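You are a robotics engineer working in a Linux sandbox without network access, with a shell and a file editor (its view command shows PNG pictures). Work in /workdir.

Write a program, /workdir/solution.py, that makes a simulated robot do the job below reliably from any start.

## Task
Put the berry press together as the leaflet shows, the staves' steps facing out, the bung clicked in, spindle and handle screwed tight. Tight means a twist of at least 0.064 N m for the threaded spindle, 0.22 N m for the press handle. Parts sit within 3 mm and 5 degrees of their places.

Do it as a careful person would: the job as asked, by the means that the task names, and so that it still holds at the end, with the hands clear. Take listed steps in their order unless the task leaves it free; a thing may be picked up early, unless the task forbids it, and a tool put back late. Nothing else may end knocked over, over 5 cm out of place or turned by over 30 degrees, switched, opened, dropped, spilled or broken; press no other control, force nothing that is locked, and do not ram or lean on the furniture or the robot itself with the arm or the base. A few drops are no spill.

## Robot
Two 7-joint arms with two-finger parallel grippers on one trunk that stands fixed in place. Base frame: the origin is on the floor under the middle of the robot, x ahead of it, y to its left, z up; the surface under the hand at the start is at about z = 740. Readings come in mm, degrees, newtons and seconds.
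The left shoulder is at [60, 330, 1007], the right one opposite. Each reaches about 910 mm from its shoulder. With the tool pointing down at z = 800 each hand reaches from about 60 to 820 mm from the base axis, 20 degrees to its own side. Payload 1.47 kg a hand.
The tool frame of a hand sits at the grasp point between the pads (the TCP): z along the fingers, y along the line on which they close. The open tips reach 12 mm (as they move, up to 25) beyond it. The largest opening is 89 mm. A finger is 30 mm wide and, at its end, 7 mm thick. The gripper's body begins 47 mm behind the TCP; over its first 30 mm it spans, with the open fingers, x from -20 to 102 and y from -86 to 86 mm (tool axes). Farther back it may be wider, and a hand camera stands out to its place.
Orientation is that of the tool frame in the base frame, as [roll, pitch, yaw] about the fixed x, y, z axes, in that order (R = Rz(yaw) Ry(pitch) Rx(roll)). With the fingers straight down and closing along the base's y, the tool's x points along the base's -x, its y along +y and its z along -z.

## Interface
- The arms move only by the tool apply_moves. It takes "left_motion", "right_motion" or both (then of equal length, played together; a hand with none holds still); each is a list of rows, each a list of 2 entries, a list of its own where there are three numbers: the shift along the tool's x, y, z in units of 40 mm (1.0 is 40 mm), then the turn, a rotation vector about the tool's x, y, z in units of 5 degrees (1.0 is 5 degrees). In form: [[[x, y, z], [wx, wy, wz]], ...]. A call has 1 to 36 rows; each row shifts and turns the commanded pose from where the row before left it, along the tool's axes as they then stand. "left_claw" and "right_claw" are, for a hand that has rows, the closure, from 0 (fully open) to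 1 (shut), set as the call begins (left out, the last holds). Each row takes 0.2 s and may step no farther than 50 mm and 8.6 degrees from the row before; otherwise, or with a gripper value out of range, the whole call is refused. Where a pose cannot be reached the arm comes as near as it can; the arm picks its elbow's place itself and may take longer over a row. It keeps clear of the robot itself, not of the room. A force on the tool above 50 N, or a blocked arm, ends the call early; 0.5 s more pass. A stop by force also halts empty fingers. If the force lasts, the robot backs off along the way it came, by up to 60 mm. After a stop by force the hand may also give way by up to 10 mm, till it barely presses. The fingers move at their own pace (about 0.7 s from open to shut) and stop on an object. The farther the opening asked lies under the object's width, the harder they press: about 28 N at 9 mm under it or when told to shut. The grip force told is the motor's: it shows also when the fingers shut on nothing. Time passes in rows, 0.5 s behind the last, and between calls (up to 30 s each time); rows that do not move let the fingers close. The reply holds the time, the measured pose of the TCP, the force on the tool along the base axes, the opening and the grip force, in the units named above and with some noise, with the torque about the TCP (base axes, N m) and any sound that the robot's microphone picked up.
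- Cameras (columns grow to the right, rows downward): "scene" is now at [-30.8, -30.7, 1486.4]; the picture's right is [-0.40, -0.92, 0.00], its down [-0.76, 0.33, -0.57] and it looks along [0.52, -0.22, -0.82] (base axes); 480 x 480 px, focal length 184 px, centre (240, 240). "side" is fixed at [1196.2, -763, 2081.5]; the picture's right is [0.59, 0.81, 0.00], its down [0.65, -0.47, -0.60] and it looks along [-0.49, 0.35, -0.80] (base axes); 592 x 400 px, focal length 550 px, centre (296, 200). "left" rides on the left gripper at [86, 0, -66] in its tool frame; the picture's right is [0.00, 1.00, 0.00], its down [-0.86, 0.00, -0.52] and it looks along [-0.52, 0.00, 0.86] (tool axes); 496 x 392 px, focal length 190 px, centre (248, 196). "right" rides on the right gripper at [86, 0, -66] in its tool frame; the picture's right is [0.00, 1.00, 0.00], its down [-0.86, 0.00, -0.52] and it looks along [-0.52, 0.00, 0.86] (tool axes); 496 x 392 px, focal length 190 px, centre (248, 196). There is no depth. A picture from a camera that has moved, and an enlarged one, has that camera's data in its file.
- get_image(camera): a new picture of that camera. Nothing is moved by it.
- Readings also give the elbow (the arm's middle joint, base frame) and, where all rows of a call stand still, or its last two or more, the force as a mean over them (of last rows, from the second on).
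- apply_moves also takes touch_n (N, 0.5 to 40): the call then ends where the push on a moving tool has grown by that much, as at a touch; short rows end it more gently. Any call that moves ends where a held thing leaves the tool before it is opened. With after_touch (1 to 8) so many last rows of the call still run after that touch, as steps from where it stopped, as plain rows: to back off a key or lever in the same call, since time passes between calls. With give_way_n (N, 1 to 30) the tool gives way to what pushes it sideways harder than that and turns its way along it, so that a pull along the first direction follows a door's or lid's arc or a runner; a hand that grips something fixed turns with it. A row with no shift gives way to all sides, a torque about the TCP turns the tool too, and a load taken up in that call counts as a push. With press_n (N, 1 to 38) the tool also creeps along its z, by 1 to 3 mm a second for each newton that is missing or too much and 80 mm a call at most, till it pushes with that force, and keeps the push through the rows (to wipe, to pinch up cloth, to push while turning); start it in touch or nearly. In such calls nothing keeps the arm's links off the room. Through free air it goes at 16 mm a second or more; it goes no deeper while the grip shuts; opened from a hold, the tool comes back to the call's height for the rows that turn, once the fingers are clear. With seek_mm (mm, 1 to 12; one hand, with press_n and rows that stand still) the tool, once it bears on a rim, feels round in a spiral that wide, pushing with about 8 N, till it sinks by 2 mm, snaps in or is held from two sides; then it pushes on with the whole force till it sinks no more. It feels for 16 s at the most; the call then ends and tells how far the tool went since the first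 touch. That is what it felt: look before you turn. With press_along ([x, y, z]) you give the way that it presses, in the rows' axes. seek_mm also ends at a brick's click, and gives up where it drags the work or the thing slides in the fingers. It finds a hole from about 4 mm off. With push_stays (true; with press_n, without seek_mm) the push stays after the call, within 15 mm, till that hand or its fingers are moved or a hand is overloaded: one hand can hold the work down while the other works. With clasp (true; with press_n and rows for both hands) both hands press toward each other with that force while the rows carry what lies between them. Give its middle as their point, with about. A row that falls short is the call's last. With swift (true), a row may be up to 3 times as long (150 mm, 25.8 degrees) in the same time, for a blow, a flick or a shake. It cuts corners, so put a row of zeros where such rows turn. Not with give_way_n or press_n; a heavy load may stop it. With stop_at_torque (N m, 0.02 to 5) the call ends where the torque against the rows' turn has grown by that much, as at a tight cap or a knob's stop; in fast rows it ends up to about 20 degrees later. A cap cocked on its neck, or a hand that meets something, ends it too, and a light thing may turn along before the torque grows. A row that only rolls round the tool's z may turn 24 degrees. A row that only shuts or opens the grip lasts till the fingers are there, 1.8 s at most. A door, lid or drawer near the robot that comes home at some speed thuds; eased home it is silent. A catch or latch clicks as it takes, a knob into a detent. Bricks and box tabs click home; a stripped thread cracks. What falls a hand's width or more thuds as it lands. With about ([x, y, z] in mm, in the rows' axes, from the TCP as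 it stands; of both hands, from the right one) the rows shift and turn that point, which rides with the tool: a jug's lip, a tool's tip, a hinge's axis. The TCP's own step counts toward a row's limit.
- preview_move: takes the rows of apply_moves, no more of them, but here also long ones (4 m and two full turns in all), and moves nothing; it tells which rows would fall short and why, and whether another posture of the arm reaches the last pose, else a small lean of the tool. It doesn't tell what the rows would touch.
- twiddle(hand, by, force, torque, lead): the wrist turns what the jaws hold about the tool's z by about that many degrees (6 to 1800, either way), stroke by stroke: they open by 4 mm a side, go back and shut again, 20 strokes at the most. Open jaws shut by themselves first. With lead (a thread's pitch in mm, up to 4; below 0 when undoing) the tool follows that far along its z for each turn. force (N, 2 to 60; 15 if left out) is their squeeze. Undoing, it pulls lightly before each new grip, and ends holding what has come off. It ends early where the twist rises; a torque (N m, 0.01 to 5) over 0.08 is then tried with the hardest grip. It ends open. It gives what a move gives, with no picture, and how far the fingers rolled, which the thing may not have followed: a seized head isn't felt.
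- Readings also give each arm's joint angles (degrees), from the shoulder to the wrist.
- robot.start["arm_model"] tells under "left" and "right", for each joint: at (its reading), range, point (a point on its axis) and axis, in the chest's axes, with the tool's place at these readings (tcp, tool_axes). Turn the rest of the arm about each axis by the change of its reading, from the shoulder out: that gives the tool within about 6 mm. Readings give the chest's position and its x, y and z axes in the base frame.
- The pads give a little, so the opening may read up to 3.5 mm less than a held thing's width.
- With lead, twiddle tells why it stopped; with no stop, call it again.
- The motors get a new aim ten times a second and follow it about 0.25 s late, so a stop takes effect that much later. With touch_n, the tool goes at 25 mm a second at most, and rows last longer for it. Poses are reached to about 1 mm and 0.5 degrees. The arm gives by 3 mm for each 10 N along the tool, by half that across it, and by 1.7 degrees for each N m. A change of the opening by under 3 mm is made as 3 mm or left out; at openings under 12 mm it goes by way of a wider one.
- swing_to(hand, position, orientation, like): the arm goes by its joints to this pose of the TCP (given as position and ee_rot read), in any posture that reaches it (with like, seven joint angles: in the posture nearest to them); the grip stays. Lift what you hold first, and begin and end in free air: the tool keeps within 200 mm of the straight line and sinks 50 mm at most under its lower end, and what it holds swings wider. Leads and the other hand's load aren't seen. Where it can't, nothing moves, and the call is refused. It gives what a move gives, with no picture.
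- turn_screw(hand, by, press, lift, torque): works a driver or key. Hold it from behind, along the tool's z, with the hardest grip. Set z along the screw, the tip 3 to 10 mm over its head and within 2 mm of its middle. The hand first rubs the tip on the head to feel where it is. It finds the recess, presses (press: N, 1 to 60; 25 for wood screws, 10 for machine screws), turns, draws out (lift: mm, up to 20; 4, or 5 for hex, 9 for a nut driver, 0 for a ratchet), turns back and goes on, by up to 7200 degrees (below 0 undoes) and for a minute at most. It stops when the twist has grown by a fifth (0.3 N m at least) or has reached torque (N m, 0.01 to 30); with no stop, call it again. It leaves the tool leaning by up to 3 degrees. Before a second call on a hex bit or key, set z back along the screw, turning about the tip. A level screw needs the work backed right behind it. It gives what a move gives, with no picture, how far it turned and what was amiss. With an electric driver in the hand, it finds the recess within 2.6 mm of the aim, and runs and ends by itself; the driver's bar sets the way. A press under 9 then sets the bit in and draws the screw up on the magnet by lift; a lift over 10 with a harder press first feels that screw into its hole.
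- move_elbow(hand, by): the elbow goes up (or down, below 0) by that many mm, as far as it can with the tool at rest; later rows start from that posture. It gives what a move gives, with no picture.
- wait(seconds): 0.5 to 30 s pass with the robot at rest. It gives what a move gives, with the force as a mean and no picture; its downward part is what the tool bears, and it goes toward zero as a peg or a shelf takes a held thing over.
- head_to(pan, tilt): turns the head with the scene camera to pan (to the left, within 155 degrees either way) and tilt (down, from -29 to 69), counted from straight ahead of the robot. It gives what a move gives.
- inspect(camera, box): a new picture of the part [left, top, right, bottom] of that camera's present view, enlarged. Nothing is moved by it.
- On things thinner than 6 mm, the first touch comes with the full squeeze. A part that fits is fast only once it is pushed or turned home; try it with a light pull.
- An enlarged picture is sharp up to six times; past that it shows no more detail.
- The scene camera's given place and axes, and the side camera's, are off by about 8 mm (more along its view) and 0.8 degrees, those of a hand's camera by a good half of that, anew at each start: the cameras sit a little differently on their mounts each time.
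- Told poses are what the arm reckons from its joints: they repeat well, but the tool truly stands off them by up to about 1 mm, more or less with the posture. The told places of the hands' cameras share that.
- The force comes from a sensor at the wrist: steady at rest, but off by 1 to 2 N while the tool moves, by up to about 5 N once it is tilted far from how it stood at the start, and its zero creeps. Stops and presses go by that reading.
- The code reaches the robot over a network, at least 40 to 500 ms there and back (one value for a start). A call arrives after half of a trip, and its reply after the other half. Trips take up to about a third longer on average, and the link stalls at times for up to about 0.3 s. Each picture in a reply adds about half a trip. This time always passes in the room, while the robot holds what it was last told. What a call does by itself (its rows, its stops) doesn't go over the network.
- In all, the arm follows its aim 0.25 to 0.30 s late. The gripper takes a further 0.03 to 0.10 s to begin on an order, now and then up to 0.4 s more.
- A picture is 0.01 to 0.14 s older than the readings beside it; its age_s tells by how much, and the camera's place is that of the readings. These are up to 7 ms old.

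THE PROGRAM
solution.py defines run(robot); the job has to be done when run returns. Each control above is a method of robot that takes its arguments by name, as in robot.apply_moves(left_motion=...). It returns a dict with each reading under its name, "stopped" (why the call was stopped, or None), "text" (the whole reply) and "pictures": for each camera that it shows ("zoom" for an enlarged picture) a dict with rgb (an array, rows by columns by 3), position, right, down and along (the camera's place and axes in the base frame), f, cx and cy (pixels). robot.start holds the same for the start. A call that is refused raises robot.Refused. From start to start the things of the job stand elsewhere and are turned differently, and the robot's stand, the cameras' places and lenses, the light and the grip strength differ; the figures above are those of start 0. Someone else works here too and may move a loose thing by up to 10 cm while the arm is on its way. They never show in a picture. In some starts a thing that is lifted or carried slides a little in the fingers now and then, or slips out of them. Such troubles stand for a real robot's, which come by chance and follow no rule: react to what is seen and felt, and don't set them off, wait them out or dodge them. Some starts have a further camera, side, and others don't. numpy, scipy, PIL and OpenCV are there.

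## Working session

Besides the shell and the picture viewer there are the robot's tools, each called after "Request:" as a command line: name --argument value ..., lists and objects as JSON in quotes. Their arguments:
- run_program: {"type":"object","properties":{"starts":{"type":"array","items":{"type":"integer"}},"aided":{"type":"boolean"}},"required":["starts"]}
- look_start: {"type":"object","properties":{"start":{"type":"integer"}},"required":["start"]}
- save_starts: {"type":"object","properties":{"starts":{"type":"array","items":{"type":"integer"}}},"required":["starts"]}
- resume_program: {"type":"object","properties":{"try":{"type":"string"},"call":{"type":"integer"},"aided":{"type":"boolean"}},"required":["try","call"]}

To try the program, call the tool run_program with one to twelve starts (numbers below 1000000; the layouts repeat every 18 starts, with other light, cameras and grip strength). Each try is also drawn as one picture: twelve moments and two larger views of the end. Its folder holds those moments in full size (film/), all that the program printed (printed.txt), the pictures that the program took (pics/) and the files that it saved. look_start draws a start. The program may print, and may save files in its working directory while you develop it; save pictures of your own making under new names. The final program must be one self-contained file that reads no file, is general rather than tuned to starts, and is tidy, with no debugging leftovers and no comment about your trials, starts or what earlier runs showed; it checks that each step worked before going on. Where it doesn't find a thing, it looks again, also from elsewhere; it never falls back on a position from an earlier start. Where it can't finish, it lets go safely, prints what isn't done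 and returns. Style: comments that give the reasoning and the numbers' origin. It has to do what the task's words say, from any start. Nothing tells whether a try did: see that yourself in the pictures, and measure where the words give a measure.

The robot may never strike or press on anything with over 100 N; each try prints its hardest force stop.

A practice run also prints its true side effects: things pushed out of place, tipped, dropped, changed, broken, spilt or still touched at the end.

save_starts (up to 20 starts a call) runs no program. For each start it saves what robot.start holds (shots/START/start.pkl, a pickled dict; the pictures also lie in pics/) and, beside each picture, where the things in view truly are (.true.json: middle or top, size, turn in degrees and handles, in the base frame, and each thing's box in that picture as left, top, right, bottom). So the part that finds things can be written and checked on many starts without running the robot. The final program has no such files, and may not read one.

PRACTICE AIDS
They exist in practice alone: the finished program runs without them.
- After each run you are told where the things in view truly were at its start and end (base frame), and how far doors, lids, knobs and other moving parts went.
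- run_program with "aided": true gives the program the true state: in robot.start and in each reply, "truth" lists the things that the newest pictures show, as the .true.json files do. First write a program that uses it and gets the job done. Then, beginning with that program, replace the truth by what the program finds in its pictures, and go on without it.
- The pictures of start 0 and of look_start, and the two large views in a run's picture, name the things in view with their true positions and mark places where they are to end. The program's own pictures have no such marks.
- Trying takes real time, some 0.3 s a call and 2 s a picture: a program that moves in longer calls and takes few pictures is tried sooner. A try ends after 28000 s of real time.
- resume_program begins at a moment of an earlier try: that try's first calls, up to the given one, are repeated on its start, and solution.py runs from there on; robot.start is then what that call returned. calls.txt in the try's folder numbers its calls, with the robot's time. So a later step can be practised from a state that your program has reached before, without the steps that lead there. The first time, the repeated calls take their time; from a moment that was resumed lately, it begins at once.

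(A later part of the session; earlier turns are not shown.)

```bash
cd /workdir && ls && wc -l src/*.py solution.py && tail -60 solution.py && cat build.sh
```

```text
base.pkl
build.sh
core.py
dev
lib0.py
m.png
m2.png
m_base.py
m_base2.py
m_left.py
m_left2.py
m_parts.py
main0.py
meas.py
mont.py
pics
pr.sh
rack.pkl
reach.py
runs
shots
solution.py
src
start0
   192 src/a_geometry.py
   317 src/b_parts.py
   257 src/c_arm.py
   551 src/d_vision.py
   242 src/e_plan.py
   858 src/f_job.py
  2485 solution.py
  4902 total
        things=[(t.kind.name,t.pose,'hand' if isinstance(t.host,Arm) else t.host.kind.name if t.host else None) for t in j.things]))
    if len(RAW)%10==0: dump()
Picture.__init__=_rec
_jinit=Job.__init__
def _j(self,robot): _jinit(self,robot);JOB.append(self)
Job.__init__=_j
_trace=trace
def trace(*a): _trace('[%d]'%(len(RAW)-1),*a)
def dump(**kw): pickle.dump(dict(raw=RAW,**kw),open('shots.pkl','wb'))
import sys
class _Log:
    def __init__(s): s.f=open('log.txt','w')
    def write(s,t): s.f.write(t)
    def flush(s): s.f.flush()
STATES={226.7: {'things': [('base', [[-0.9999999737237104, -0.00022924349000986535, 0.0, 555.6975069239803], [0.0002292434900098642, -0.9999999737237106, 0.0, -199.43253148334117], [0.0, 0.0, 0.9999999999999993, 740.0], [0.0, 0.0, 0.0, 1.0]], None), ('leaflet', [[0.9876883405951378, 0.15643446504023087, 0.0, 760.0], [-0.15643446504023087, 0.9876883405951378, 0.0, -100.0], [0.0, 0.0, 1.0, 740.0], [0.0, 0.0, 0.0, 1.0]], None), ('rack', [[-0.9834237538606277, -0.18132214520756318, 0.0, 607.3438760539439], [0.18132214520756323, -0.983423753860628, 0.0, 119.62442904528483], [0.0, 0.0, 0.9999999999999999, 740.0], [0.0, 0.0, 0.0, 1.0]], None), ('stave', [[-0.9834237538606274, -0.1813221452075629, 0.0, 602.3410738898442], [0.18132214520756318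, -0.9834237538606267, 0.0, 230.3672480924218], [0.0, 0.0, 0.9999999999999999, 746.0], [0.0, 0.0, 0.0, 1.0]], 'rack'), ('stave', [[-0.9834237538606274, -0.1813221452075629, 0.0, 592.549678048636], [0.18132214520756318, -0.9834237538606267, 0.0, 177.26236538394812], [0.0, 0.0, 0.9999999999999999, 746.0], [0.0, 0.0, 0.0, 1.0]], 'rack'), ('stave', [[-0.9834237538606274, -0.1813221452075629, 0.0, 582.7582822074284], [0.18132214520756318, -0.9834237538606267, 0.0, 124.15748267547403], [0.0, 0.0, 0.9999999999999999, 746.0], [0.0, 0.0, 0.0, 1.0]], 'rack'), ('stave', [[-0.9834237538606274, -0.1813221452075629, 0.0, 572.9668863662189], [0.18132214520756318, -0.9834237538606267, 0.0, 71.0525999670001], [0.0, 0.0, 0.9999999999999999, 746.0], [0.0, 0.0, 0.0, 1.0]], 'rack'), ('stave', [[-0.9834237538606274, -0.1813221452075629, 0.0, 563.1754905250109], [0.18132214520756318, -0.9834237538606267, 0.0, 17.947717258526467], [0.0, 0.0, 0.9999999999999999, 746.0], [0.0, 0.0, 0.0, 1.0]], 'rack'), ('stave', [[-0.9834237538606274, -0.1813221452075629, 0.0, 651.5122615828769], [0.18132214520756318, -0.9834237538606267, 0.0, 221.30114083204364], [0.0, 0.0, 0.9999999999999999, 746.0], [0.0, 0.0, 0.0, 1.0]], 'rack'), ('stave', [[-0.9834237538606274, -0.1813221452075629, 0.0, 641.7208657416681], [0.18132214520756318, -0.9834237538606267, 0.0, 168.19625812356972], [0.0, 0.0, 0.9999999999999999, 746.0], [0.0, 0.0, 0.0, 1.0]], 'rack'), ('stave', [[-0.9834237538606274, -0.1813221452075629, 0.0, 631.9294699004587], [0.18132214520756318, -0.9834237538606267, 0.0, 115.09137541509594], [0.0, 0.0, 0.9999999999999999, 746.0], [0.0, 0.0, 0.0, 1.0]], 'rack'), ('stave', [[-0.9834237538606274, -0.1813221452075629, 0.0, 622.1380740592515], [0.18132214520756318, -0.9834237538606267, 0.0, 61.98649270662211], [0.0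, 0.0, 0.9999999999999999, 746.0], [0.0, 0.0, 0.0, 1.0]], 'rack'), ('stave', [[-0.9834237538606274, -0.1813221452075629, 0.0, 612.3466782180429], [0.18132214520756318, -0.9834237538606267, 0.0, 8.88160999814832], [0.0, 0.0, 0.9999999999999999, 746.0], [0.0, 0.0, 0.0, 1.0]], 'rack'), ('spindle holder', [[0.9949382931678145, -0.1004877743226338, 0.0, 589.936901851726], [0.10048777432263378, 0.9949382931678141, 0.0, -592.647834079326], [0.0, 0.0, 0.9999999999999998, 740.0], [0.0, 0.0, 0.0, 1.0]], None), ('spindle', [[0.9949382931678141, -0.10048777432263374, 0.0, 589.9369018517259], [0.10048777432263374, 0.9949382931678135, 0.0, -592.647834079326], [0.0, 0.0, 0.9999999999999998, 744.8], [0.0, 0.0, 0.0, 1.0]], 'spindle holder'), ('hoop', [[0.19346059794662498, -0.9811080455495891, 0.0, 787.6566307164463], [0.981108045549589, 0.19346059794662496, 0.0, -523.2822451417653], [0.0, 0.0, 0.9999999999999999, 740.0], [0.0, 0.0, 0.0, 1.0]], None), ('handle', [[0.3382302824351318, -0.9410633751474191, 0.0, 385.55713862277383], [0.9410633751474188, 0.3382302824351318, 0.0, -239.5635636220085], [0.0, 0.0, 0.9999999999999999, 740.0], [0.0, 0.0, 0.0, 1.0]], None), ('block', [[-0.3156170102025469, -0.9488866649241124, 0.0, 384.30832759626907], [0.9488866649241127, -0.31561701020254695, 0.0, 96.35966831451086], [0.0, 0.0, 0.9999999999999998, 740.0000000000001], [0.0, 0.0, 0.0, 1.0]], None), ('block', [[-0.21447225041258583, -0.9767300823681849, 0.0, 498.0974181326937], [0.9767300823681851, -0.21447225041258589, 0.0, 146.49472521114876], [0.0, 0.0, 1.0, 740.0000000000001], [0.0, 0.0, 0.0, 1.0]], None), ('plate', [[-0.28483489567934017, -0.9585765917251161, 0.0, 382.57645356073135], [0.9585765917251162, -0.2848348956793402, 0.0, -438.2185487524773], [0.0, 0.0, 0.9999999999999997, 740.0], [0.0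, 0.0, 0.0, 1.0]], None), ('washer', [[0.992550716974873, 0.12183215598792371, 0.0, 682.9156440227158], [-0.12183215598792374, 0.9925507169748732, 0.0, -347.14995252870625], [0.0, 0.0, 0.9999999999999999, 740.0], [0.0, 0.0, 0.0, 1.0]], None), ('bung stand', [[0.9975082287742422, -0.07055021989812871, 0.0, 405.39525334833985], [0.07055021989812871, 0.9975082287742421, 0.0, -83.96772770084814], [0.0, 0.0, 0.9999999999999997, 740.0000000000001], [0.0, 0.0, 0.0, 1.0]], None)], 'mounts': {'left': [[0.9999999475980222, -0.0003164050038376561, -6.84969064713722e-05, -2.5204075103155854], [0.0003169907313740038, 0.9999618683240964, 0.008727050742310713, -0.2792886450341121], [6.573301204592202e-05, -0.008727071997880474, 0.9999619162215707, 9.266104397729682], [0.0, 0.0, 0.0, 1.0]], 'right': [[0.9999539268985308, 0.0032517052010119112, 0.009031638472280041, -1.818551277786876], [-0.0032907330806644266, 0.9999852984732842, 0.004309746290635164, 0.7973119304362971], [-0.009017491668977449, -0.0043392684387503384, 0.9999499265430327, -1.2322904158032577], [0.0, 0.0, 0.0, 1.0]]}, 'tables': {'left': [5.1209917068481445, 4.901678562164307, 4.507449626922607], 'right': [5.2685346603393555, 5.047415733337402, 4.657409191131592]}, 'side': 'right', 'seat': 0, 'lost': [356.0, -152.0, 892.0], 'whole': {'left': {'f': 189.8, 'cx': 248.0, 'cy': 196.0}, 'right': {'f': 189.8, 'cx': 248.0, 'cy': 196.0}}}, 152.2: {'things': [('base', [[-0.9999997549201347, -0.0007001140406026811, 0.0, 454.88270432707895], [0.000700114040602683, -0.9999997549201345, 0.0, -250.76991530071257], [0.0, 0.0, 0.9999999999999984, 740.0], [0.0, 0.0, 0.0, 1.0]], None), ('leaflet', [[0.9723699203976766, -0.23344536385590542, 0.0, 640.0], [0.23344536385590542, 0.9723699203976766, 0.0, -190.0], [0.0, 0.0, 1.0, 740.0], [0.0, 0.0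, 0.0, 1.0]], None), ('rack', [[-0.9999991401952325, -0.0013113385511787081, 0.0, 520.091575172067], [0.0013113385511787081, -0.9999991401952325, 0.0, 29.557785766609705], [0.0, 0.0, 0.9999999999999999, 740.0], [0.0, 0.0, 0.0, 1.0]], None), ('stave', [[-0.9999991401952332, -0.0013113385511787136, 0.0, 495.23322123071347], [0.0013113385511787088, -0.9999991401952334, 0.0, 137.5904763714744], [0.0, 0.0, 0.9999999999999999, 746.0], [0.0, 0.0, 0.0, 1.0]], 'rack'), ('stave', [[-0.9999991401952332, -0.0013113385511787136, 0.0, 495.1624089489501], [0.0013113385511787088, -0.9999991401952334, 0.0, 83.59052280093178], [0.0, 0.0, 0.9999999999999999, 746.0], [0.0, 0.0, 0.0, 1.0]], 'rack'), ('stave', [[-0.9999991401952332, -0.0013113385511787136, 0.0, 495.09159666718654], [0.0013113385511787088, -0.9999991401952334, 0.0, 29.59056923038917], [0.0, 0.0, 0.9999999999999999, 746.0], [0.0, 0.0, 0.0, 1.0]], 'rack'), ('stave', [[-0.9999991401952332, -0.0013113385511787136, 0.0, 495.02078438542287], [0.0013113385511787088, -0.9999991401952334, 0.0, -24.409384340153494], [0.0, 0.0, 0.9999999999999999, 746.0], [0.0, 0.0, 0.0, 1.0]], 'rack'), ('stave', [[-0.9999991401952332, -0.0013113385511787136, 0.0, 494.94997210365887], [0.0013113385511787088, -0.9999991401952334, 0.0, -78.40933791069608], [0.0, 0.0, 0.9999999999999999, 746.0], [0.0, 0.0, 0.0, 1.0]], 'rack'), ('stave', [[-0.9999991401952332, -0.0013113385511787136, 0.0, 545.2331782404758], [0.0013113385511787088, -0.9999991401952334, 0.0, 137.52490944391548], [0.0, 0.0, 0.9999999999999999, 746.0], [0.0, 0.0, 0.0, 1.0]], 'rack'), ('stave', [[-0.9999991401952332, -0.0013113385511787136, 0.0, 545.1623659587124], [0.0013113385511787088, -0.9999991401952334, 0.0, 83.52495587337286], [0.0, 0.0, 0.9999999999999999, 746.0], [0.0, 0.0, 0.0, 1.0]],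 'rack'), ('stave', [[-0.9999991401952332, -0.0013113385511787136, 0.0, 545.0915536769478], [0.0013113385511787088, -0.9999991401952334, 0.0, 29.525002302830266], [0.0, 0.0, 0.9999999999999999, 746.0], [0.0, 0.0, 0.0, 1.0]], 'rack'), ('stave', [[-0.9999991401952332, -0.0013113385511787136, 0.0, 545.020741395184], [0.0013113385511787088, -0.9999991401952334, 0.0, -24.474951267712434], [0.0, 0.0, 0.9999999999999999, 746.0], [0.0, 0.0, 0.0, 1.0]], 'rack'), ('stave', [[-0.9999991401952332, -0.0013113385511787136, 0.0, 544.9499291134211], [0.0013113385511787088, -0.9999991401952334, 0.0, -78.47490483825504], [0.0, 0.0, 0.9999999999999999, 746.0], [0.0, 0.0, 0.0, 1.0]], 'rack'), ('spindle holder', [[0.9957296041348515, -0.09231768763054947, 0.0, 383.7430967807847], [0.09231768763054946, 0.9957296041348513, 0.0, -550.3144931678054], [0.0, 0.0, 0.9999999999999998, 740.0000000000001], [0.0, 0.0, 0.0, 1.0]], None), ('spindle', [[0.9957296041348517, -0.09231768763054944, 0.0, 383.7430967807847], [0.09231768763054947, 0.9957296041348512, 0.0, -550.3144931678054], [0.0, 0.0, 0.9999999999999998, 744.8000000000001], [0.0, 0.0, 0.0, 1.0]], 'spindle holder'), ('hoop', [[0.9972070523338752, -0.074686643890218, 0.0, 600.725019442813], [0.074686643890218, 0.9972070523338751, 0.0, -514.2837661504586], [0.0, 0.0, 0.9999999999999997, 740.0000000000001], [0.0, 0.0, 0.0, 1.0]], None), ('handle', [[0.08828941921443026, -0.9960948641845205, 0.0, 307.4797736769681], [0.9960948641845208, 0.08828941921443027, 0.0, -611.6460373849111], [0.0, 0.0, 0.9999999999999999, 740.0], [0.0, 0.0, 0.0, 1.0]], None), ('block', [[-0.8346159424591765, -0.5508323053280197, 0.0, 669.6047080188155], [0.5508323053280195, -0.8346159424591765, 0.0, 148.99648458348355], [0.0, 0.0, 0.9999999999999999, 740.0], [0.0, 0.0, 0.0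, 1.0]], None), ('block', [[-0.9978560491597743, -0.06544696444637657, 0.0, 387.4746150522572], [0.06544696444637657, -0.9978560491597743, 0.0, -16.996086241160622], [0.0, 0.0, 0.9999999999999996, 740.0000000000001], [0.0, 0.0, 0.0, 1.0]], None), ('plate', [[-0.09145772080797956, -0.9958089602451917, 0.0, 308.3118210979846], [0.9958089602451918, -0.09145772080797956, 0.0, -426.5587766463467], [0.0, 0.0, 0.9999999999999998, 740.0], [0.0, 0.0, 0.0, 1.0]], None), ('washer', [[0.9930281568824922, 0.1178773923980349, 0.0, 401.2234606061875], [-0.1178773923980349, 0.9930281568824922, 0.0, -401.85314744654283], [0.0, 0.0, 0.9999999999999998, 740.0], [0.0, 0.0, 0.0, 1.0]], None), ('bung stand', [[0.9998458442548219, 0.017558124226762322, 0.0, 304.483978603115], [-0.017558124226762322, 0.9998458442548219, 0.0, -134.88975331179626], [0.0, 0.0, 0.9999999999999999, 740.0], [0.0, 0.0, 0.0, 1.0]], None)], 'mounts': {'left': None, 'right': [[0.9999980520048528, 0.0019637665358311096, 0.00019901631145297687, 1.2103023693827522], [-0.001964028913368421, 0.9999971910055728, 0.0013268652496215936, 5.791156746861612], [-0.00019641009884250287, -0.0013272535386844512, 0.9999990999101532, 1.7445211976818662], [0.0, 0.0, 0.0, 1.0]]}, 'tables': {'left': None, 'right': [5.237442970275879, 5.043701171875, 4.6789093017578125]}, 'side': 'right', 'seat': 0, 'lost': [372.0, -251.0, 892.0], 'whole': {'left': {'f': 189.8, 'cx': 248.0, 'cy': 196.0}, 'right': {'f': 189.8, 'cx': 248.0, 'cy': 196.0}}}, 121.8: {'things': [('base', [[-0.9999999963303186, -8.567008120620151e-05, 0.0, 455.0039613826882], [8.567008120620266e-05, -0.9999999963303186, 0.0, -199.81507185848736], [0.0, 0.0, 0.9999999999999996, 740.0], [0.0, 0.0, 0.0, 1.0]], None), ('leaflet', [[0.996917333733128, 0.07845909572784494, 0.0, 678.0], [-0.07845909572784494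, 0.996917333733128, 0.0, -172.0], [0.0, 0.0, 0.9999999999999999, 740.0], [0.0, 0.0, 0.0, 1.0]], None), ('rack', [[-0.9917834365428065, 0.12792816343300423, 0.0, 457.92319789846846], [-0.1279281634330042, -0.9917834365428064, 0.0, 131.79842653266377], [0.0, 0.0, 0.9999999999999998, 740.0], [0.0, 0.0, 0.0, 1.0]], None), ('stave', [[-0.9917834365428053, 0.12792816343300414, 0.0, 419.3123703341341], [-0.12792816343300403, -0.9917834365428064, 0.0, 235.71283359346188], [0.0, 0.0, 0.9999999999999998, 746.0], [0.0, 0.0, 0.0, 1.0]], 'rack'), ('stave', [[-0.9917834365428053, 0.12792816343300414, 0.0, 426.2204911595162], [-0.12792816343300403, -0.9917834365428064, 0.0, 182.15652802015012], [0.0, 0.0, 0.9999999999999998, 746.0], [0.0, 0.0, 0.0, 1.0]], 'rack'), ('stave', [[-0.9917834365428053, 0.12792816343300414, 0.0, 433.1286119848981], [-0.12792816343300403, -0.9917834365428064, 0.0, 128.6002224468386], [0.0, 0.0, 0.9999999999999998, 746.0], [0.0, 0.0, 0.0, 1.0]], 'rack'), ('stave', [[-0.9917834365428053, 0.12792816343300414, 0.0, 440.0367328102803], [-0.12792816343300403, -0.9917834365428064, 0.0, 75.04391687352705], [0.0, 0.0, 0.9999999999999998, 746.0], [0.0, 0.0, 0.0, 1.0]], 'rack'), ('stave', [[-0.9917834365428053, 0.12792816343300414, 0.0, 446.94485363566264], [-0.12792816343300403, -0.9917834365428064, 0.0, 21.487611300215477], [0.0, 0.0, 0.9999999999999998, 746.0], [0.0, 0.0, 0.0, 1.0]], 'rack'), ('stave', [[-0.9917834365428053, 0.12792816343300414, 0.0, 468.9015421612736], [-0.12792816343300403, -0.9917834365428064, 0.0, 242.10924176511196], [0.0, 0.0, 0.9999999999999998, 746.0], [0.0, 0.0, 0.0, 1.0]], 'rack'), ('stave', [[-0.9917834365428053, 0.12792816343300414, 0.0, 475.80966298665595], [-0.12792816343300403, -0.9917834365428064, 0.0, 188.55293619180037], [0.0, 0.0,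 0.9999999999999998, 746.0], [0.0, 0.0, 0.0, 1.0]], 'rack'), ('stave', [[-0.9917834365428053, 0.12792816343300414, 0.0, 482.7177838120385], [-0.12792816343300403, -0.9917834365428064, 0.0, 134.99663061848887], [0.0, 0.0, 0.9999999999999998, 746.0], [0.0, 0.0, 0.0, 1.0]], 'rack'), ('stave', [[-0.9917834365428053, 0.12792816343300414, 0.0, 489.6259046374202], [-0.12792816343300403, -0.9917834365428064, 0.0, 81.44032504517733], [0.0, 0.0, 0.9999999999999998, 746.0], [0.0, 0.0, 0.0, 1.0]], 'rack'), ('stave', [[-0.9917834365428053, 0.12792816343300414, 0.0, 496.53402546280284], [-0.12792816343300403, -0.9917834365428064, 0.0, 27.884019471865727], [0.0, 0.0, 0.9999999999999998, 746.0], [0.0, 0.0, 0.0, 1.0]], 'rack'), ('spindle holder', [[0.9999900428063386, -0.00446254279272556, 0.0, 376.42452269425155], [0.004462542792725559, 0.9999900428063385, 0.0, -577.5808477336296], [0.0, 0.0, 0.9999999999999997, 740.0000000000001], [0.0, 0.0, 0.0, 1.0]], None), ('spindle', [[0.9999900428063391, -0.004462542792725573, 0.0, 376.4245226942516], [0.004462542792725561, 0.9999900428063385, 0.0, -577.5808477336295], [0.0, 0.0, 0.9999999999999997, 744.8000000000001], [0.0, 0.0, 0.0, 1.0]], 'spindle holder'), ('hoop', [[0.22289262643023944, -0.9748430012484213, 0.0, 543.4265829357432], [0.9748430012484212, 0.22289262643023938, 0.0, -433.0711052425264], [0.0, 0.0, 0.9999999999999998, 740.0000000000001], [0.0, 0.0, 0.0, 1.0]], None), ('handle', [[0.22248900716222458, -0.9749351987142363, 0.0, 303.5286421609064], [0.9749351987142364, 0.2224890071622246, 0.0, -388.077325831284], [0.0, 0.0, 0.9999999999999999, 740.0], [0.0, 0.0, 0.0, 1.0]], None), ('block', [[0.9956352752927764, -0.09332951619223963, 0.0, 277.7866932092651], [0.09332951619223963, 0.9956352752927765, 0.0, -270.57479685407384], [0.0, 0.0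, 1.0, 740.0], [0.0, 0.0, 0.0, 1.0]], None), ('block', [[0.6777939986046796, -0.7352518585188879, 0.0, 273.22883639349175], [0.7352518585188879, 0.6777939986046798, 0.0, 75.47205529062563], [0.0, 0.0, 0.9999999999999994, 740.0000000000001], [0.0, 0.0, 0.0, 1.0]], None), ('plate', [[-0.9929580779148101, -0.11846626314578215, 0.0, 402.4938284665809], [0.11846626314578215, -0.9929580779148101, 0.0, -360.62493161687865], [0.0, 0.0, 0.9999999999999996, 740.0], [0.0, 0.0, 0.0, 1.0]], None), ('washer', [[0.9961454045460902, -0.08771734721083221, 0.0, 309.54751417468333], [0.08771734721083221, 0.9961454045460904, 0.0, -503.6861918287307], [0.0, 0.0, 0.9999999999999998, 740.0000000000001], [0.0, 0.0, 0.0, 1.0]], None), ('bung stand', [[0.9959361440977945, 0.09006218340467187, 0.0, 304.7624903301692], [-0.09006218340467188, 0.9959361440977946, 0.0, -84.54942416427052], [0.0, 0.0, 0.9999999999999999, 740.0], [0.0, 0.0, 0.0, 1.0]], None)], 'mounts': {'left': None, 'right': [[0.9999857133958435, 0.003121845835810564, 0.004339018642881812, -1.6325095616214014], [-0.003143503619163541, 0.9999825911382759, 0.004993576411369522, 0.25803521152411657], [-0.004323353929780602, -0.005007144790927529, 0.9999781183165164, -9.616180802744386], [0.0, 0.0, 0.0, 1.0]]}, 'tables': {'left': None, 'right': [5.145761013031006, 4.933767318725586, 4.623251438140869]}, 'side': 'right', 'seat': 0, 'lost': [568.0, -29.0, 885.0], 'whole': {'left': {'f': 189.8, 'cx': 248.0, 'cy': 196.0}, 'right': {'f': 189.8, 'cx': 248.0, 'cy': 196.0}}}, 501.4: {'things': [('base', [[-0.9999994936394233, -0.0010063403498181427, 0.0, 455.3449439399345], [0.0010063403498181338, -0.9999994936394219, 0.0, -201.55720987892667], [0.0, 0.0, 0.9999999999999994, 740.0], [0.0, 0.0, 0.0, 1.0]], None), ('leaflet', [[0.9876883405951378,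 -0.15643446504023087, 0.0, 672.0], [0.15643446504023087, 0.9876883405951378, 0.0, -208.0], [0.0, 0.0, 1.0, 740.0], [0.0, 0.0, 0.0, 1.0]], None), ('rack', [[-0.9927799271618831, -0.11995005720901311, 0.0, 545.8113250182805], [0.11995005720901311, -0.9927799271618829, 0.0, 108.61045925573433], [0.0, 0.0, 0.999999999999999, 740.0000000000002], [0.0, 0.0, 0.0, 1.0]], None), ('stave', [[-0.9927799271618833, -0.11995005720901317, 0.0, 533.9464330178068], [0.11995005720901314, -0.9927799271618828, 0.0, 218.82944281944302], [0.0, 0.0, 0.999999999999999, 746.0000000000002], [0.0, 0.0, 0.0, 1.0]], 'rack'), ('stave', [[-0.9927799271618833, -0.11995005720901317, 0.0, 527.4691299285205], [0.11995005720901314, -0.9927799271618828, 0.0, 165.21932675270148], [0.0, 0.0, 0.999999999999999, 746.0000000000002], [0.0, 0.0, 0.0, 1.0]], 'rack'), ('stave', [[-0.9927799271618833, -0.11995005720901317, 0.0, 520.9918268392328], [0.11995005720901314, -0.9927799271618828, 0.0, 111.6092106859597], [0.0, 0.0, 0.999999999999999, 746.0000000000002], [0.0, 0.0, 0.0, 1.0]], 'rack'), ('stave', [[-0.9927799271618833, -0.11995005720901317, 0.0, 514.5145237499462], [0.11995005720901314, -0.9927799271618828, 0.0, 57.999094619218006], [0.0, 0.0, 0.999999999999999, 746.0000000000002], [0.0, 0.0, 0.0, 1.0]], 'rack'), ('stave', [[-0.9927799271618833, -0.11995005720901317, 0.0, 508.03722066065956], [0.11995005720901314, -0.9927799271618828, 0.0, 4.388978552476459], [0.0, 0.0, 0.999999999999999, 746.0000000000002], [0.0, 0.0, 0.0, 1.0]], 'rack'), ('stave', [[-0.9927799271618833, -0.11995005720901317, 0.0, 583.5854293759012], [0.11995005720901314, -0.9927799271618828, 0.0, 212.83193995899234], [0.0, 0.0, 0.999999999999999, 746.0000000000002], [0.0, 0.0, 0.0, 1.0]], 'rack'), ('stave', [[-0.9927799271618833, -0.11995005720901317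, 0.0, 577.1081262866143], [0.11995005720901314, -0.9927799271618828, 0.0, 159.22182389225082], [0.0, 0.0, 0.999999999999999, 746.0000000000002], [0.0, 0.0, 0.0, 1.0]], 'rack'), ('stave', [[-0.9927799271618833, -0.11995005720901317, 0.0, 570.6308231973281], [0.11995005720901314, -0.9927799271618828, 0.0, 105.61170782550916], [0.0, 0.0, 0.999999999999999, 746.0000000000002], [0.0, 0.0, 0.0, 1.0]], 'rack'), ('stave', [[-0.9927799271618833, -0.11995005720901317, 0.0, 564.1535201080399], [0.11995005720901314, -0.9927799271618828, 0.0, 52.001591758767375], [0.0, 0.0, 0.999999999999999, 746.0000000000002], [0.0, 0.0, 0.0, 1.0]], 'rack'), ('stave', [[-0.9927799271618833, -0.11995005720901317, 0.0, 557.6762170187541], [0.11995005720901314, -0.9927799271618828, 0.0, -1.608524307974406], [0.0, 0.0, 0.999999999999999, 746.0000000000002], [0.0, 0.0, 0.0, 1.0]], 'rack'), ('spindle holder', [[0.9949476217981492, 0.10039536781250535, 0.0, 505.61312228439533], [-0.10039536781250535, 0.9949476217981491, 0.0, -623.5139570630887], [0.0, 0.0, 0.9999999999999994, 740.0000000000002], [0.0, 0.0, 0.0, 1.0]], None), ('spindle', [[0.9949476217981491, 0.10039536781250534, 0.0, 505.6131222843952], [-0.10039536781250533, 0.9949476217981491, 0.0, -623.5139570630885], [0.0, 0.0, 0.9999999999999994, 744.8000000000002], [0.0, 0.0, 0.0, 1.0]], 'spindle holder'), ('hoop', [[0.1932727424821634, -0.9811450693008772, 0.0, 543.8488283927629], [0.9811450693008773, 0.19327274248216342, 0.0, -425.6718931536917], [0.0, 0.0, 0.9999999999999999, 740.0000000000001], [0.0, 0.0, 0.0, 1.0]], None), ('handle', [[0.21643167244624617, -0.9762977676724047, 0.0, 300.0724746137909], [0.9762977676724045, 0.21643167244624614, 0.0, 18.42619775197273], [0.0, 0.0, 0.9999999999999994, 740.0000000000002], [0.0, 0.0, 0.0, 1.0]], None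), ('block', [[0.3472218694127627, -0.9377830097637229, 0.0, 423.75180922176355], [0.9377830097637226, 0.3472218694127627, 0.0, 13.576685566689711], [0.0, 0.0, 0.9999999999999992, 740.0000000000002], [0.0, 0.0, 0.0, 1.0]], None), ('block', [[-0.9673755093112875, -0.2533468452235543, 0.0, 297.38580152187996], [0.2533468452235543, -0.9673755093112874, 0.0, 163.2930854420221], [0.0, 0.0, 0.9999999999999999, 740.0], [0.0, 0.0, 0.0, 1.0]], None), ('washer', [[0.9987966427467889, -0.04904351575634941, 0.0, 338.4818954658778], [0.049043515756349416, 0.9987966427467888, 0.0, -535.5475090104972], [0.0, 0.0, 0.9999999999999999, 740.0], [0.0, 0.0, 0.0, 1.0]], None), ('bung stand', [[0.9831739853686683, 0.18267160286779663, 0.0, 305.6159431020344], [-0.1826716028677966, 0.9831739853686681, 0.0, -86.74254922663278], [0.0, 0.0, 0.9999999999999991, 740.0000000000003], [0.0, 0.0, 0.0, 1.0]], None), ('bung', [[-0.9661857972306981, 0.2578468639128339, -1.692082268771274e-33, 372.34498596786244], [-0.2578468639128332, -0.9661857972306962, -9.636601723038448e-34, -201.4736836298917], [-6.086607515277831e-33, -6.427122646554564e-37, 0.9999999999999994, 760.8], [0.0, 0.0, 0.0, 1.0]], 'base')], 'mounts': {'left': [[0.9999126712717474, -0.010816316118097996, 0.007593229604823889, 4.8193489899223], [0.01078145820905611, 0.9999312208520211, 0.004616678922344281, -1.8496557445314874], [-0.007642642807601096, -0.004534409665989066, 0.9999605137903677, -5.691030797849595], [0.0, 0.0, 0.0, 1.0]], 'right': [[0.9999745440628812, -0.003605157561522545, 0.006157439824261677, 0.9832710480202901], [0.0035558435476973982, 0.9999616683908469, 0.008001107777000284, -2.362677015681045], [-0.0061860490538877605, -0.007979009208634391, 0.9999490328057482, -1.5689572985639286], [0.0, 0.0, 0.0, 1.0]]}, 'tables': {'left':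 [5.142983913421631, 4.985854148864746, 4.642000198364258], 'right': [5.202678203582764, 5.032283306121826, 4.696415424346924]}, 'side': 'right', 'seat': 1, 'lost': [416.0, -301.0, 892.0], 'whole': {'left': {'f': 189.8, 'cx': 248.0, 'cy': 196.0}, 'right': {'f': 189.8, 'cx': 248.0, 'cy': 196.0}}}, 133.1: {'things': [('base', [[-0.9999996954092488, -0.0007805007423113797, 0.0, 505.3402181156098], [0.000780500742311387, -0.9999996954092496, 0.0, -300.0754606855138], [0.0, 0.0, 0.9999999999999996, 740.0], [0.0, 0.0, 0.0, 1.0]], None), ('leaflet', [[0.9945218953682732, 0.10452846326765347, 0.0, 716.0], [-0.10452846326765347, 0.9945218953682732, 0.0, -256.0], [0.0, 0.0, 0.9999999999999999, 740.0], [0.0, 0.0, 0.0, 1.0]], None), ('rack', [[-0.9996935201270165, -0.024756126838700772, 0.0, 567.6960992780217], [0.024756126838700775, -0.9996935201270166, 0.0, 11.802598610752039], [0.0, 0.0, 0.9999999999999998, 740.0], [0.0, 0.0, 0.0, 1.0]], None), ('stave', [[-0.9996935201270167, -0.02475612683870072, 0.0, 545.3774229734265], [0.02475612683870079, -0.9996935201270168, 0.0, 120.38840195543752], [0.0, 0.0, 0.9999999999999998, 746.0], [0.0, 0.0, 0.0, 1.0]], 'rack'), ('stave', [[-0.9996935201270167, -0.02475612683870072, 0.0, 544.0405921241362], [0.02475612683870079, -0.9996935201270168, 0.0, 66.40495186857858], [0.0, 0.0, 0.9999999999999998, 746.0], [0.0, 0.0, 0.0, 1.0]], 'rack'), ('stave', [[-0.9996935201270167, -0.02475612683870072, 0.0, 542.7037612748463], [0.02475612683870079, -0.9996935201270168, 0.0, 12.421501781719586], [0.0, 0.0, 0.9999999999999998, 746.0], [0.0, 0.0, 0.0, 1.0]], 'rack'), ('stave', [[-0.9996935201270167, -0.02475612683870072, 0.0, 541.3669304255565], [0.02475612683870079, -0.9996935201270168, 0.0, -41.56194830513937], [0.0, 0.0, 0.9999999999999998, 746.0], [0.0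, 0.0, 0.0, 1.0]], 'rack'), ('stave', [[-0.9996935201270167, -0.02475612683870072, 0.0, 540.0300995762667], [0.02475612683870079, -0.9996935201270168, 0.0, -95.54539839199832], [0.0, 0.0, 0.9999999999999998, 746.0], [0.0, 0.0, 0.0, 1.0]], 'rack'), ('stave', [[-0.9996935201270167, -0.02475612683870072, 0.0, 595.3620989797768], [0.02475612683870079, -0.9996935201270168, 0.0, 119.15059561350238], [0.0, 0.0, 0.9999999999999998, 746.0], [0.0, 0.0, 0.0, 1.0]], 'rack'), ('stave', [[-0.9996935201270167, -0.02475612683870072, 0.0, 594.025268130487], [0.02475612683870079, -0.9996935201270168, 0.0, 65.1671455266435], [0.0, 0.0, 0.9999999999999998, 746.0], [0.0, 0.0, 0.0, 1.0]], 'rack'), ('stave', [[-0.9996935201270167, -0.02475612683870072, 0.0, 592.6884372811961], [0.02475612683870079, -0.9996935201270168, 0.0, 11.183695439784573], [0.0, 0.0, 0.9999999999999998, 746.0], [0.0, 0.0, 0.0, 1.0]], 'rack'), ('stave', [[-0.9996935201270167, -0.02475612683870072, 0.0, 591.351606431907], [0.02475612683870079, -0.9996935201270168, 0.0, -42.799754647074394], [0.0, 0.0, 0.9999999999999998, 746.0], [0.0, 0.0, 0.0, 1.0]], 'rack'), ('stave', [[-0.9996935201270167, -0.02475612683870072, 0.0, 590.0147755826174], [0.02475612683870079, -0.9996935201270168, 0.0, -96.78320473393342], [0.0, 0.0, 0.9999999999999998, 746.0], [0.0, 0.0, 0.0, 1.0]], 'rack'), ('spindle holder', [[0.9958281850538051, -0.09124815533721797, 0.0, 488.96785721655584], [0.09124815533721799, 0.995828185053805, 0.0, -713.1966316330103], [0.0, 0.0, 1.0, 740.0], [0.0, 0.0, 0.0, 1.0]], None), ('spindle', [[0.9958281850538049, -0.091248155337218, 0.0, 488.96785721655635], [0.09124815533721799, 0.9958281850538054, 0.0, -713.1966316330105], [0.0, 0.0, 1.0, 744.8], [0.0, 0.0, 0.0, 1.0]], 'spindle holder'), ('hoop', [[-0.015418845726347719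, -0.9998811225323074, 0.0, 564.368321067568], [0.9998811225323073, -0.015418845726347715, 0.0, -524.8003926392905], [0.0, 0.0, 0.9999999999999998, 740.0000000000001], [0.0, 0.0, 0.0, 1.0]], None), ('handle', [[0.9994732047860981, 0.03245478261529449, 0.0, 323.8350727482417], [-0.032454782615294483, 0.999473204786098, 0.0, -241.64527824078746], [0.0, 0.0, 0.9999999999999997, 740.0000000000001], [0.0, 0.0, 0.0, 1.0]], None), ('block', [[0.8843485815941403, -0.466827148131331, 0.0, 710.6756197955527], [0.46682714813133114, 0.8843485815941405, 0.0, 49.62573752369977], [0.0, 0.0, 0.9999999999999998, 740.0000000000001], [0.0, 0.0, 0.0, 1.0]], None), ('block', [[-0.440154385092245, -0.8979221109228055, 0.0, 460.845678672941], [0.8979221109228056, -0.44015438509224497, 0.0, -85.326002247323], [0.0, 0.0, 0.9999999999999999, 740.0], [0.0, 0.0, 0.0, 1.0]], None), ('plate', [[0.9932075688474514, -0.1163560277086443, 0.0, 402.6770578386962], [0.11635602770864431, 0.9932075688474515, 0.0, -512.8992674911613], [0.0, 0.0, 0.9999999999999999, 740.0], [0.0, 0.0, 0.0, 1.0]], None), ('washer', [[0.9999999999964272, 2.673229903802137e-06, 0.0, 310.14703290541263], [-2.6732299038021604e-06, 0.9999999999964272, 0.0, -524.0098363225337], [0.0, 0.0, 0.9999999999999999, 740.0], [0.0, 0.0, 0.0, 1.0]], None), ('bung stand', [[0.9990213273612323, 0.04423106914151732, 0.0, 354.86583570722854], [-0.04423106914151731, 0.9990213273612323, 0.0, -182.9502318678246], [0.0, 0.0, 1.0, 740.0], [0.0, 0.0, 0.0, 1.0]], None), ('bung', [[-1.293621771138253e-16, -0.812762289083714, -0.5825954526456597, 475.7830887581431], [1.8046948137755733e-16, -0.5825954526456599, 0.8127622890837138, -20.809556629491567], [-1.0, 0.0, 2.220446049250313e-16, 748.55], [0.0, 0.0, 0.0, 1.0]], None)], 'mounts': {'left': [[0.9999942454445698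, -0.0005441962653643928, -0.00334857106396472, 9.31833901122508], [0.0005301136565855686, 0.9999910183989099, -0.004205009039528451, 1.8089897723987163], [0.0033508293386503353, 0.004203209718319794, 0.9999855523810366, -11.998238957866604], [0.0, 0.0, 0.0, 1.0]], 'right': [[0.9999781625968723, 0.004715863317890089, 0.004629790767493847, -2.743005262672164], [-0.004739644139205354, 0.9999755628529424, 0.005139014533435473, 1.3066563964218942], [-0.004605442738487681, -0.005160845871380325, 0.9999760774973943, -3.095059615563075], [0.0, 0.0, 0.0, 1.0]]}, 'tables': {'left': [5.043389797210693, 4.795078277587891, 4.447873592376709], 'right': [5.051765441894531, 4.827159881591797, 4.472968101501465]}, 'side': 'left', 'seat': 0, 'lost': None, 'whole': {'left': {'f': 189.8, 'cx': 248.0, 'cy': 196.0}, 'right': {'f': 189.8, 'cx': 248.0, 'cy': 196.0}}}}
< truncated lines 50-90 >
...ry: _run(robot)
    except Exception: traceback.print_exc(file=sys.stdout)
    finally:
        dump();print('cpu',time.process_time());sys.stdout.flush();sys.stdout=out
        print(''.join(l[:150] for l in open('log.txt') if not l.startswith('    [') )[-700:])
#!/bin/bash
cd /workdir; cat src/*.py > core.py; cat core.py "$@" > solution.py; python3 -c "import ast;ast.parse(open('solution.py').read())"
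```

Request:
resume_program --try "032_start228" --call 135 --aided true

```text
start 228: the program ran to its end; ended at 525 s after 185 calls; force stops 0; side effects: none; picture: runs/033_start228/film.png
truly, at the start (base frame, mm): oak stave middle [601.0, 229.0, 798.0], turned 170.0 degrees; oak stave middle [592.0, 176.0, 798.0], turned 170.0 degrees; oak stave middle [582.0, 123.0, 798.0], turned 170.0 degrees; oak stave middle [572.0, 70.0, 798.0], turned 170.0 degrees; oak stave middle [562.0, 16.0, 798.0], turned 170.0 degrees; oak stave middle [651.0, 220.0, 798.0], turned 170.0 degrees; oak stave middle [641.0, 167.0, 798.0], turned 170.0 degrees; oak stave middle [631.0, 114.0, 798.0], turned 170.0 degrees; oak stave middle [621.0, 60.0, 798.0], turned 170.0 degrees; oak stave middle [612.0, 7.0, 798.0], turned 170.0 degrees; steel hoop middle [787.0, -523.0, 748.0], turned -101.0 degrees; pressing plate middle [382.0, -439.0, 757.0], turned -73.0 degrees; spacer block middle [384.0, 95.0, 757.0], turned 108.0 degrees; spacer block middle [497.0, 145.0, 757.0], turned 103.0 degrees; iron pressure washer middle [682.0, -348.0, 745.0], turned 177.0 degrees; threaded spindle middle [589.0, -593.0, 801.0], turned -54.0 degrees
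truly, at the end (base frame, mm): oak stave middle [601.0, 229.0, 798.0], turned 170.0 degrees; oak stave middle [592.0, 176.0, 798.0], turned 170.0 degrees; oak stave middle [582.0, 123.0, 798.0], turned 170.0 degrees; oak stave middle [572.0, 70.0, 798.0], turned 170.0 degrees; oak stave middle [562.0, 16.0, 798.0], turned 170.0 degrees; oak stave middle [651.0, 220.0, 798.0], turned 170.0 degrees; oak stave middle [641.0, 167.0, 798.0], turned 170.0 degrees; oak stave middle [631.0, 114.0, 798.0], turned 170.0 degrees; oak stave middle [621.0, 60.0, 798.0], turned 170.0 degrees; oak stave middle [612.0, 7.0, 798.0], turned 170.0 degrees; steel hoop middle [787.0, -523.0, 748.0], turned -101.0 degrees; pressing plate middle [382.0, -439.0, 757.0], turned -73.0 degrees; spacer block middle [384.0, 95.0, 757.0], turned 108.0 degrees; spacer block middle [497.0, 145.0, 757.0], turned 103.0 degrees; iron pressure washer middle [682.0, -348.0, 745.0], turned 177.0 degrees; threaded spindle middle [589.0, -593.0, 801.0], turned -54.0 degrees
Setback in fitting: the bung is not where it was.
Setback in fitting: the bung lies otherwise than it seemed.
DONE
cpu 54.605248219
```

Request:
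resume_program --try "032_start234" --call 91 --aided true

```text
start 234: the program ran to its end; ended at 416 s after 176 calls; force stops 0; side effects: none; picture: runs/034_start234/film.png
truly, at the start (base frame, mm): oak stave middle [495.0, 138.0, 798.0], turned 180.0 degrees; oak stave middle [495.0, 84.0, 798.0], turned 180.0 degrees; oak stave middle [495.0, 30.0, 798.0], turned 180.0 degrees; oak stave middle [495.0, -24.0, 798.0], turned 180.0 degrees; oak stave middle [495.0, -78.0, 798.0], turned 180.0 degrees; oak stave middle [545.0, 138.0, 798.0], turned 180.0 degrees; oak stave middle [545.0, 84.0, 798.0], turned 180.0 degrees; oak stave middle [545.0, 30.0, 798.0], turned 180.0 degrees; oak stave middle [545.0, -24.0, 798.0], turned 180.0 degrees; oak stave middle [545.0, -78.0, 798.0], turned 180.0 degrees; steel hoop middle [601.0, -513.0, 748.0], turned 4.0 degrees; pressing plate middle [309.0, -425.0, 757.0], turned -85.0 degrees; spacer block middle [388.0, -16.0, 757.0], turned -5.0 degrees; spacer block middle [669.0, 149.0, 757.0], turned 147.0 degrees; iron pressure washer middle [401.0, -401.0, 745.0], turned 76.0 degrees; threaded spindle middle [384.0, -549.0, 801.0], turned -76.0 degrees
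truly, at the end (base frame, mm): oak stave middle [495.0, 138.0, 798.0], turned 180.0 degrees; oak stave middle [495.0, 84.0, 798.0], turned 180.0 degrees; oak stave middle [495.0, 30.0, 798.0], turned 180.0 degrees; oak stave middle [495.0, -24.0, 798.0], turned 180.0 degrees; oak stave middle [495.0, -78.0, 798.0], turned 180.0 degrees; oak stave middle [545.0, 138.0, 798.0], turned 180.0 degrees; oak stave middle [545.0, 84.0, 798.0], turned 180.0 degrees; oak stave middle [545.0, 30.0, 798.0], turned 180.0 degrees; oak stave middle [545.0, -24.0, 798.0], turned 180.0 degrees; oak stave middle [545.0, -78.0, 798.0], turned 180.0 degrees; steel hoop middle [601.0, -513.0, 748.0], turned 4.0 degrees; pressing plate middle [309.0, -425.0, 757.0], turned -85.0 degrees; spacer block middle [388.0, -16.0, 757.0], turned -5.0 degrees; spacer block middle [669.0, 149.0, 757.0], turned 147.0 degrees; iron pressure washer middle [401.0, -401.0, 745.0], turned 76.0 degrees; threaded spindle middle [384.0, -549.0, 801.0], turned -76.0 degrees
Setback in fitting: the bung had to be moved into the open.
DONE
cpu 40.2235347
```

Request:
resume_program --try "032_start229" --call 64 --aided true

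```text
start 229: the program ran to its end; ended at 793 s after 437 calls; force stops 0; side effects: none; picture: runs/035_start229/film.png
truly, at the start (base frame, mm): oak stave middle [419.0, 235.0, 798.0], turned -173.0 degrees; oak stave middle [426.0, 182.0, 798.0], turned -173.0 degrees; oak stave middle [433.0, 128.0, 798.0], turned -173.0 degrees; oak stave middle [440.0, 74.0, 798.0], turned -173.0 degrees; oak stave middle [447.0, 21.0, 798.0], turned -173.0 degrees; oak stave middle [469.0, 242.0, 798.0], turned -173.0 degrees; oak stave middle [476.0, 188.0, 798.0], turned -173.0 degrees; oak stave middle [483.0, 134.0, 798.0], turned -173.0 degrees; oak stave middle [490.0, 81.0, 798.0], turned -173.0 degrees; oak stave middle [497.0, 27.0, 798.0], turned -173.0 degrees; steel hoop middle [543.0, -433.0, 748.0], turned -103.0 degrees; pressing plate middle [403.0, -361.0, 757.0], turned -7.0 degrees; spacer block middle [274.0, 75.0, 757.0], turned -133.0 degrees; spacer block middle [278.0, -271.0, 757.0], turned 5.0 degrees; iron pressure washer middle [309.0, -504.0, 745.0], turned 13.0 degrees; threaded spindle middle [377.0, -577.0, 801.0], turned -91.0 degrees
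truly, at the end (base frame, mm): oak stave middle [419.0, 235.0, 798.0], turned -173.0 degrees; oak stave middle [426.0, 182.0, 798.0], turned -173.0 degrees; oak stave middle [433.0, 128.0, 798.0], turned -173.0 degrees; oak stave middle [440.0, 74.0, 798.0], turned -173.0 degrees; oak stave middle [447.0, 21.0, 798.0], turned -173.0 degrees; oak stave middle [469.0, 242.0, 798.0], turned -173.0 degrees; oak stave middle [476.0, 188.0, 798.0], turned -173.0 degrees; oak stave middle [483.0, 134.0, 798.0], turned -173.0 degrees; oak stave middle [490.0, 81.0, 798.0], turned -173.0 degrees; oak stave middle [497.0, 27.0, 798.0], turned -173.0 degrees; steel hoop middle [543.0, -433.0, 748.0], turned -103.0 degrees; pressing plate middle [403.0, -361.0, 757.0], turned -7.0 degrees; spacer block middle [274.0, 75.0, 757.0], turned -133.0 degrees; spacer block middle [278.0, -271.0, 757.0], turned 5.0 degrees; iron pressure washer middle [309.0, -504.0, 745.0], turned 13.0 degrees; threaded spindle middle [377.0, -577.0, 801.0], turned -91.0 degrees
Setback in fitting: the bung had to be moved into the open.
Setback in fitting: the left hand met something on its way down.
Setback in fitting: the left hand met something on its way down.
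Setback in fitting: the left hand met something on its way down.
Setback in fitting: the left hand met something on its way down.
Setback in fitting: the left hand met something on its way down.
Setback in fitting: the left hand met something on its way down.
Setback in fitting: the right arm fell short of its aim.
Setback in fitting: the right arm fell short of its aim.
Setback in fitting: the right arm fell short of its aim.
DONE
cpu 102.683192436
```

Request:
resume_program --try "032_start230" --call 259 --aided true

```text
start 230: the program ran to its end; ended at 683 s after 92 calls; force stops 0; side effects: none; picture: runs/036_start230/film.png
truly, at the start (base frame, mm): oak stave middle [533.0, 220.0, 798.0], turned 173.0 degrees; oak stave middle [527.0, 166.0, 798.0], turned 173.0 degrees; oak stave middle [520.0, 113.0, 798.0], turned 173.0 degrees; oak stave middle [514.0, 59.0, 798.0], turned 173.0 degrees; oak stave middle [508.0, 6.0, 798.0], turned 173.0 degrees; oak stave middle [583.0, 214.0, 798.0], turned 173.0 degrees; oak stave middle [577.0, 161.0, 798.0], turned 173.0 degrees; oak stave middle [570.0, 107.0, 798.0], turned 173.0 degrees; oak stave middle [564.0, 53.0, 798.0], turned 173.0 degrees; oak stave middle [557.0, 0.0, 798.0], turned 173.0 degrees; steel hoop middle [544.0, -424.0, 748.0], turned -101.0 degrees; pressing plate middle [374.0, -406.0, 757.0], turned -92.0 degrees; spacer block middle [295.0, 167.0, 757.0], turned -14.0 degrees; spacer block middle [423.0, 15.0, 757.0], turned 70.0 degrees; iron pressure washer middle [339.0, -535.0, 745.0], turned -112.0 degrees; threaded spindle middle [507.0, -624.0, 801.0], turned -94.0 degrees
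truly, at the end (base frame, mm): oak stave middle [533.0, 220.0, 798.0], turned 173.0 degrees; oak stave middle [527.0, 166.0, 798.0], turned 173.0 degrees; oak stave middle [520.0, 113.0, 798.0], turned 173.0 degrees; oak stave middle [514.0, 59.0, 798.0], turned 173.0 degrees; oak stave middle [508.0, 6.0, 798.0], turned 173.0 degrees; oak stave middle [583.0, 214.0, 798.0], turned 173.0 degrees; oak stave middle [577.0, 161.0, 798.0], turned 173.0 degrees; oak stave middle [570.0, 107.0, 798.0], turned 173.0 degrees; oak stave middle [564.0, 53.0, 798.0], turned 173.0 degrees; oak stave middle [557.0, 0.0, 798.0], turned 173.0 degrees; steel hoop middle [544.0, -424.0, 748.0], turned -101.0 degrees; pressing plate middle [455.0, -200.0, 777.0], turned 90.0 degrees; spacer block middle [295.0, 167.0, 757.0], turned -14.0 degrees; spacer block middle [423.0, 15.0, 757.0], turned 70.0 degrees; iron pressure washer middle [339.0, -535.0, 745.0], turned -112.0 degrees; threaded spindle middle [507.0, -624.0, 801.0], turned -94.0 degrees
DONE
cpu 267.731192407
```

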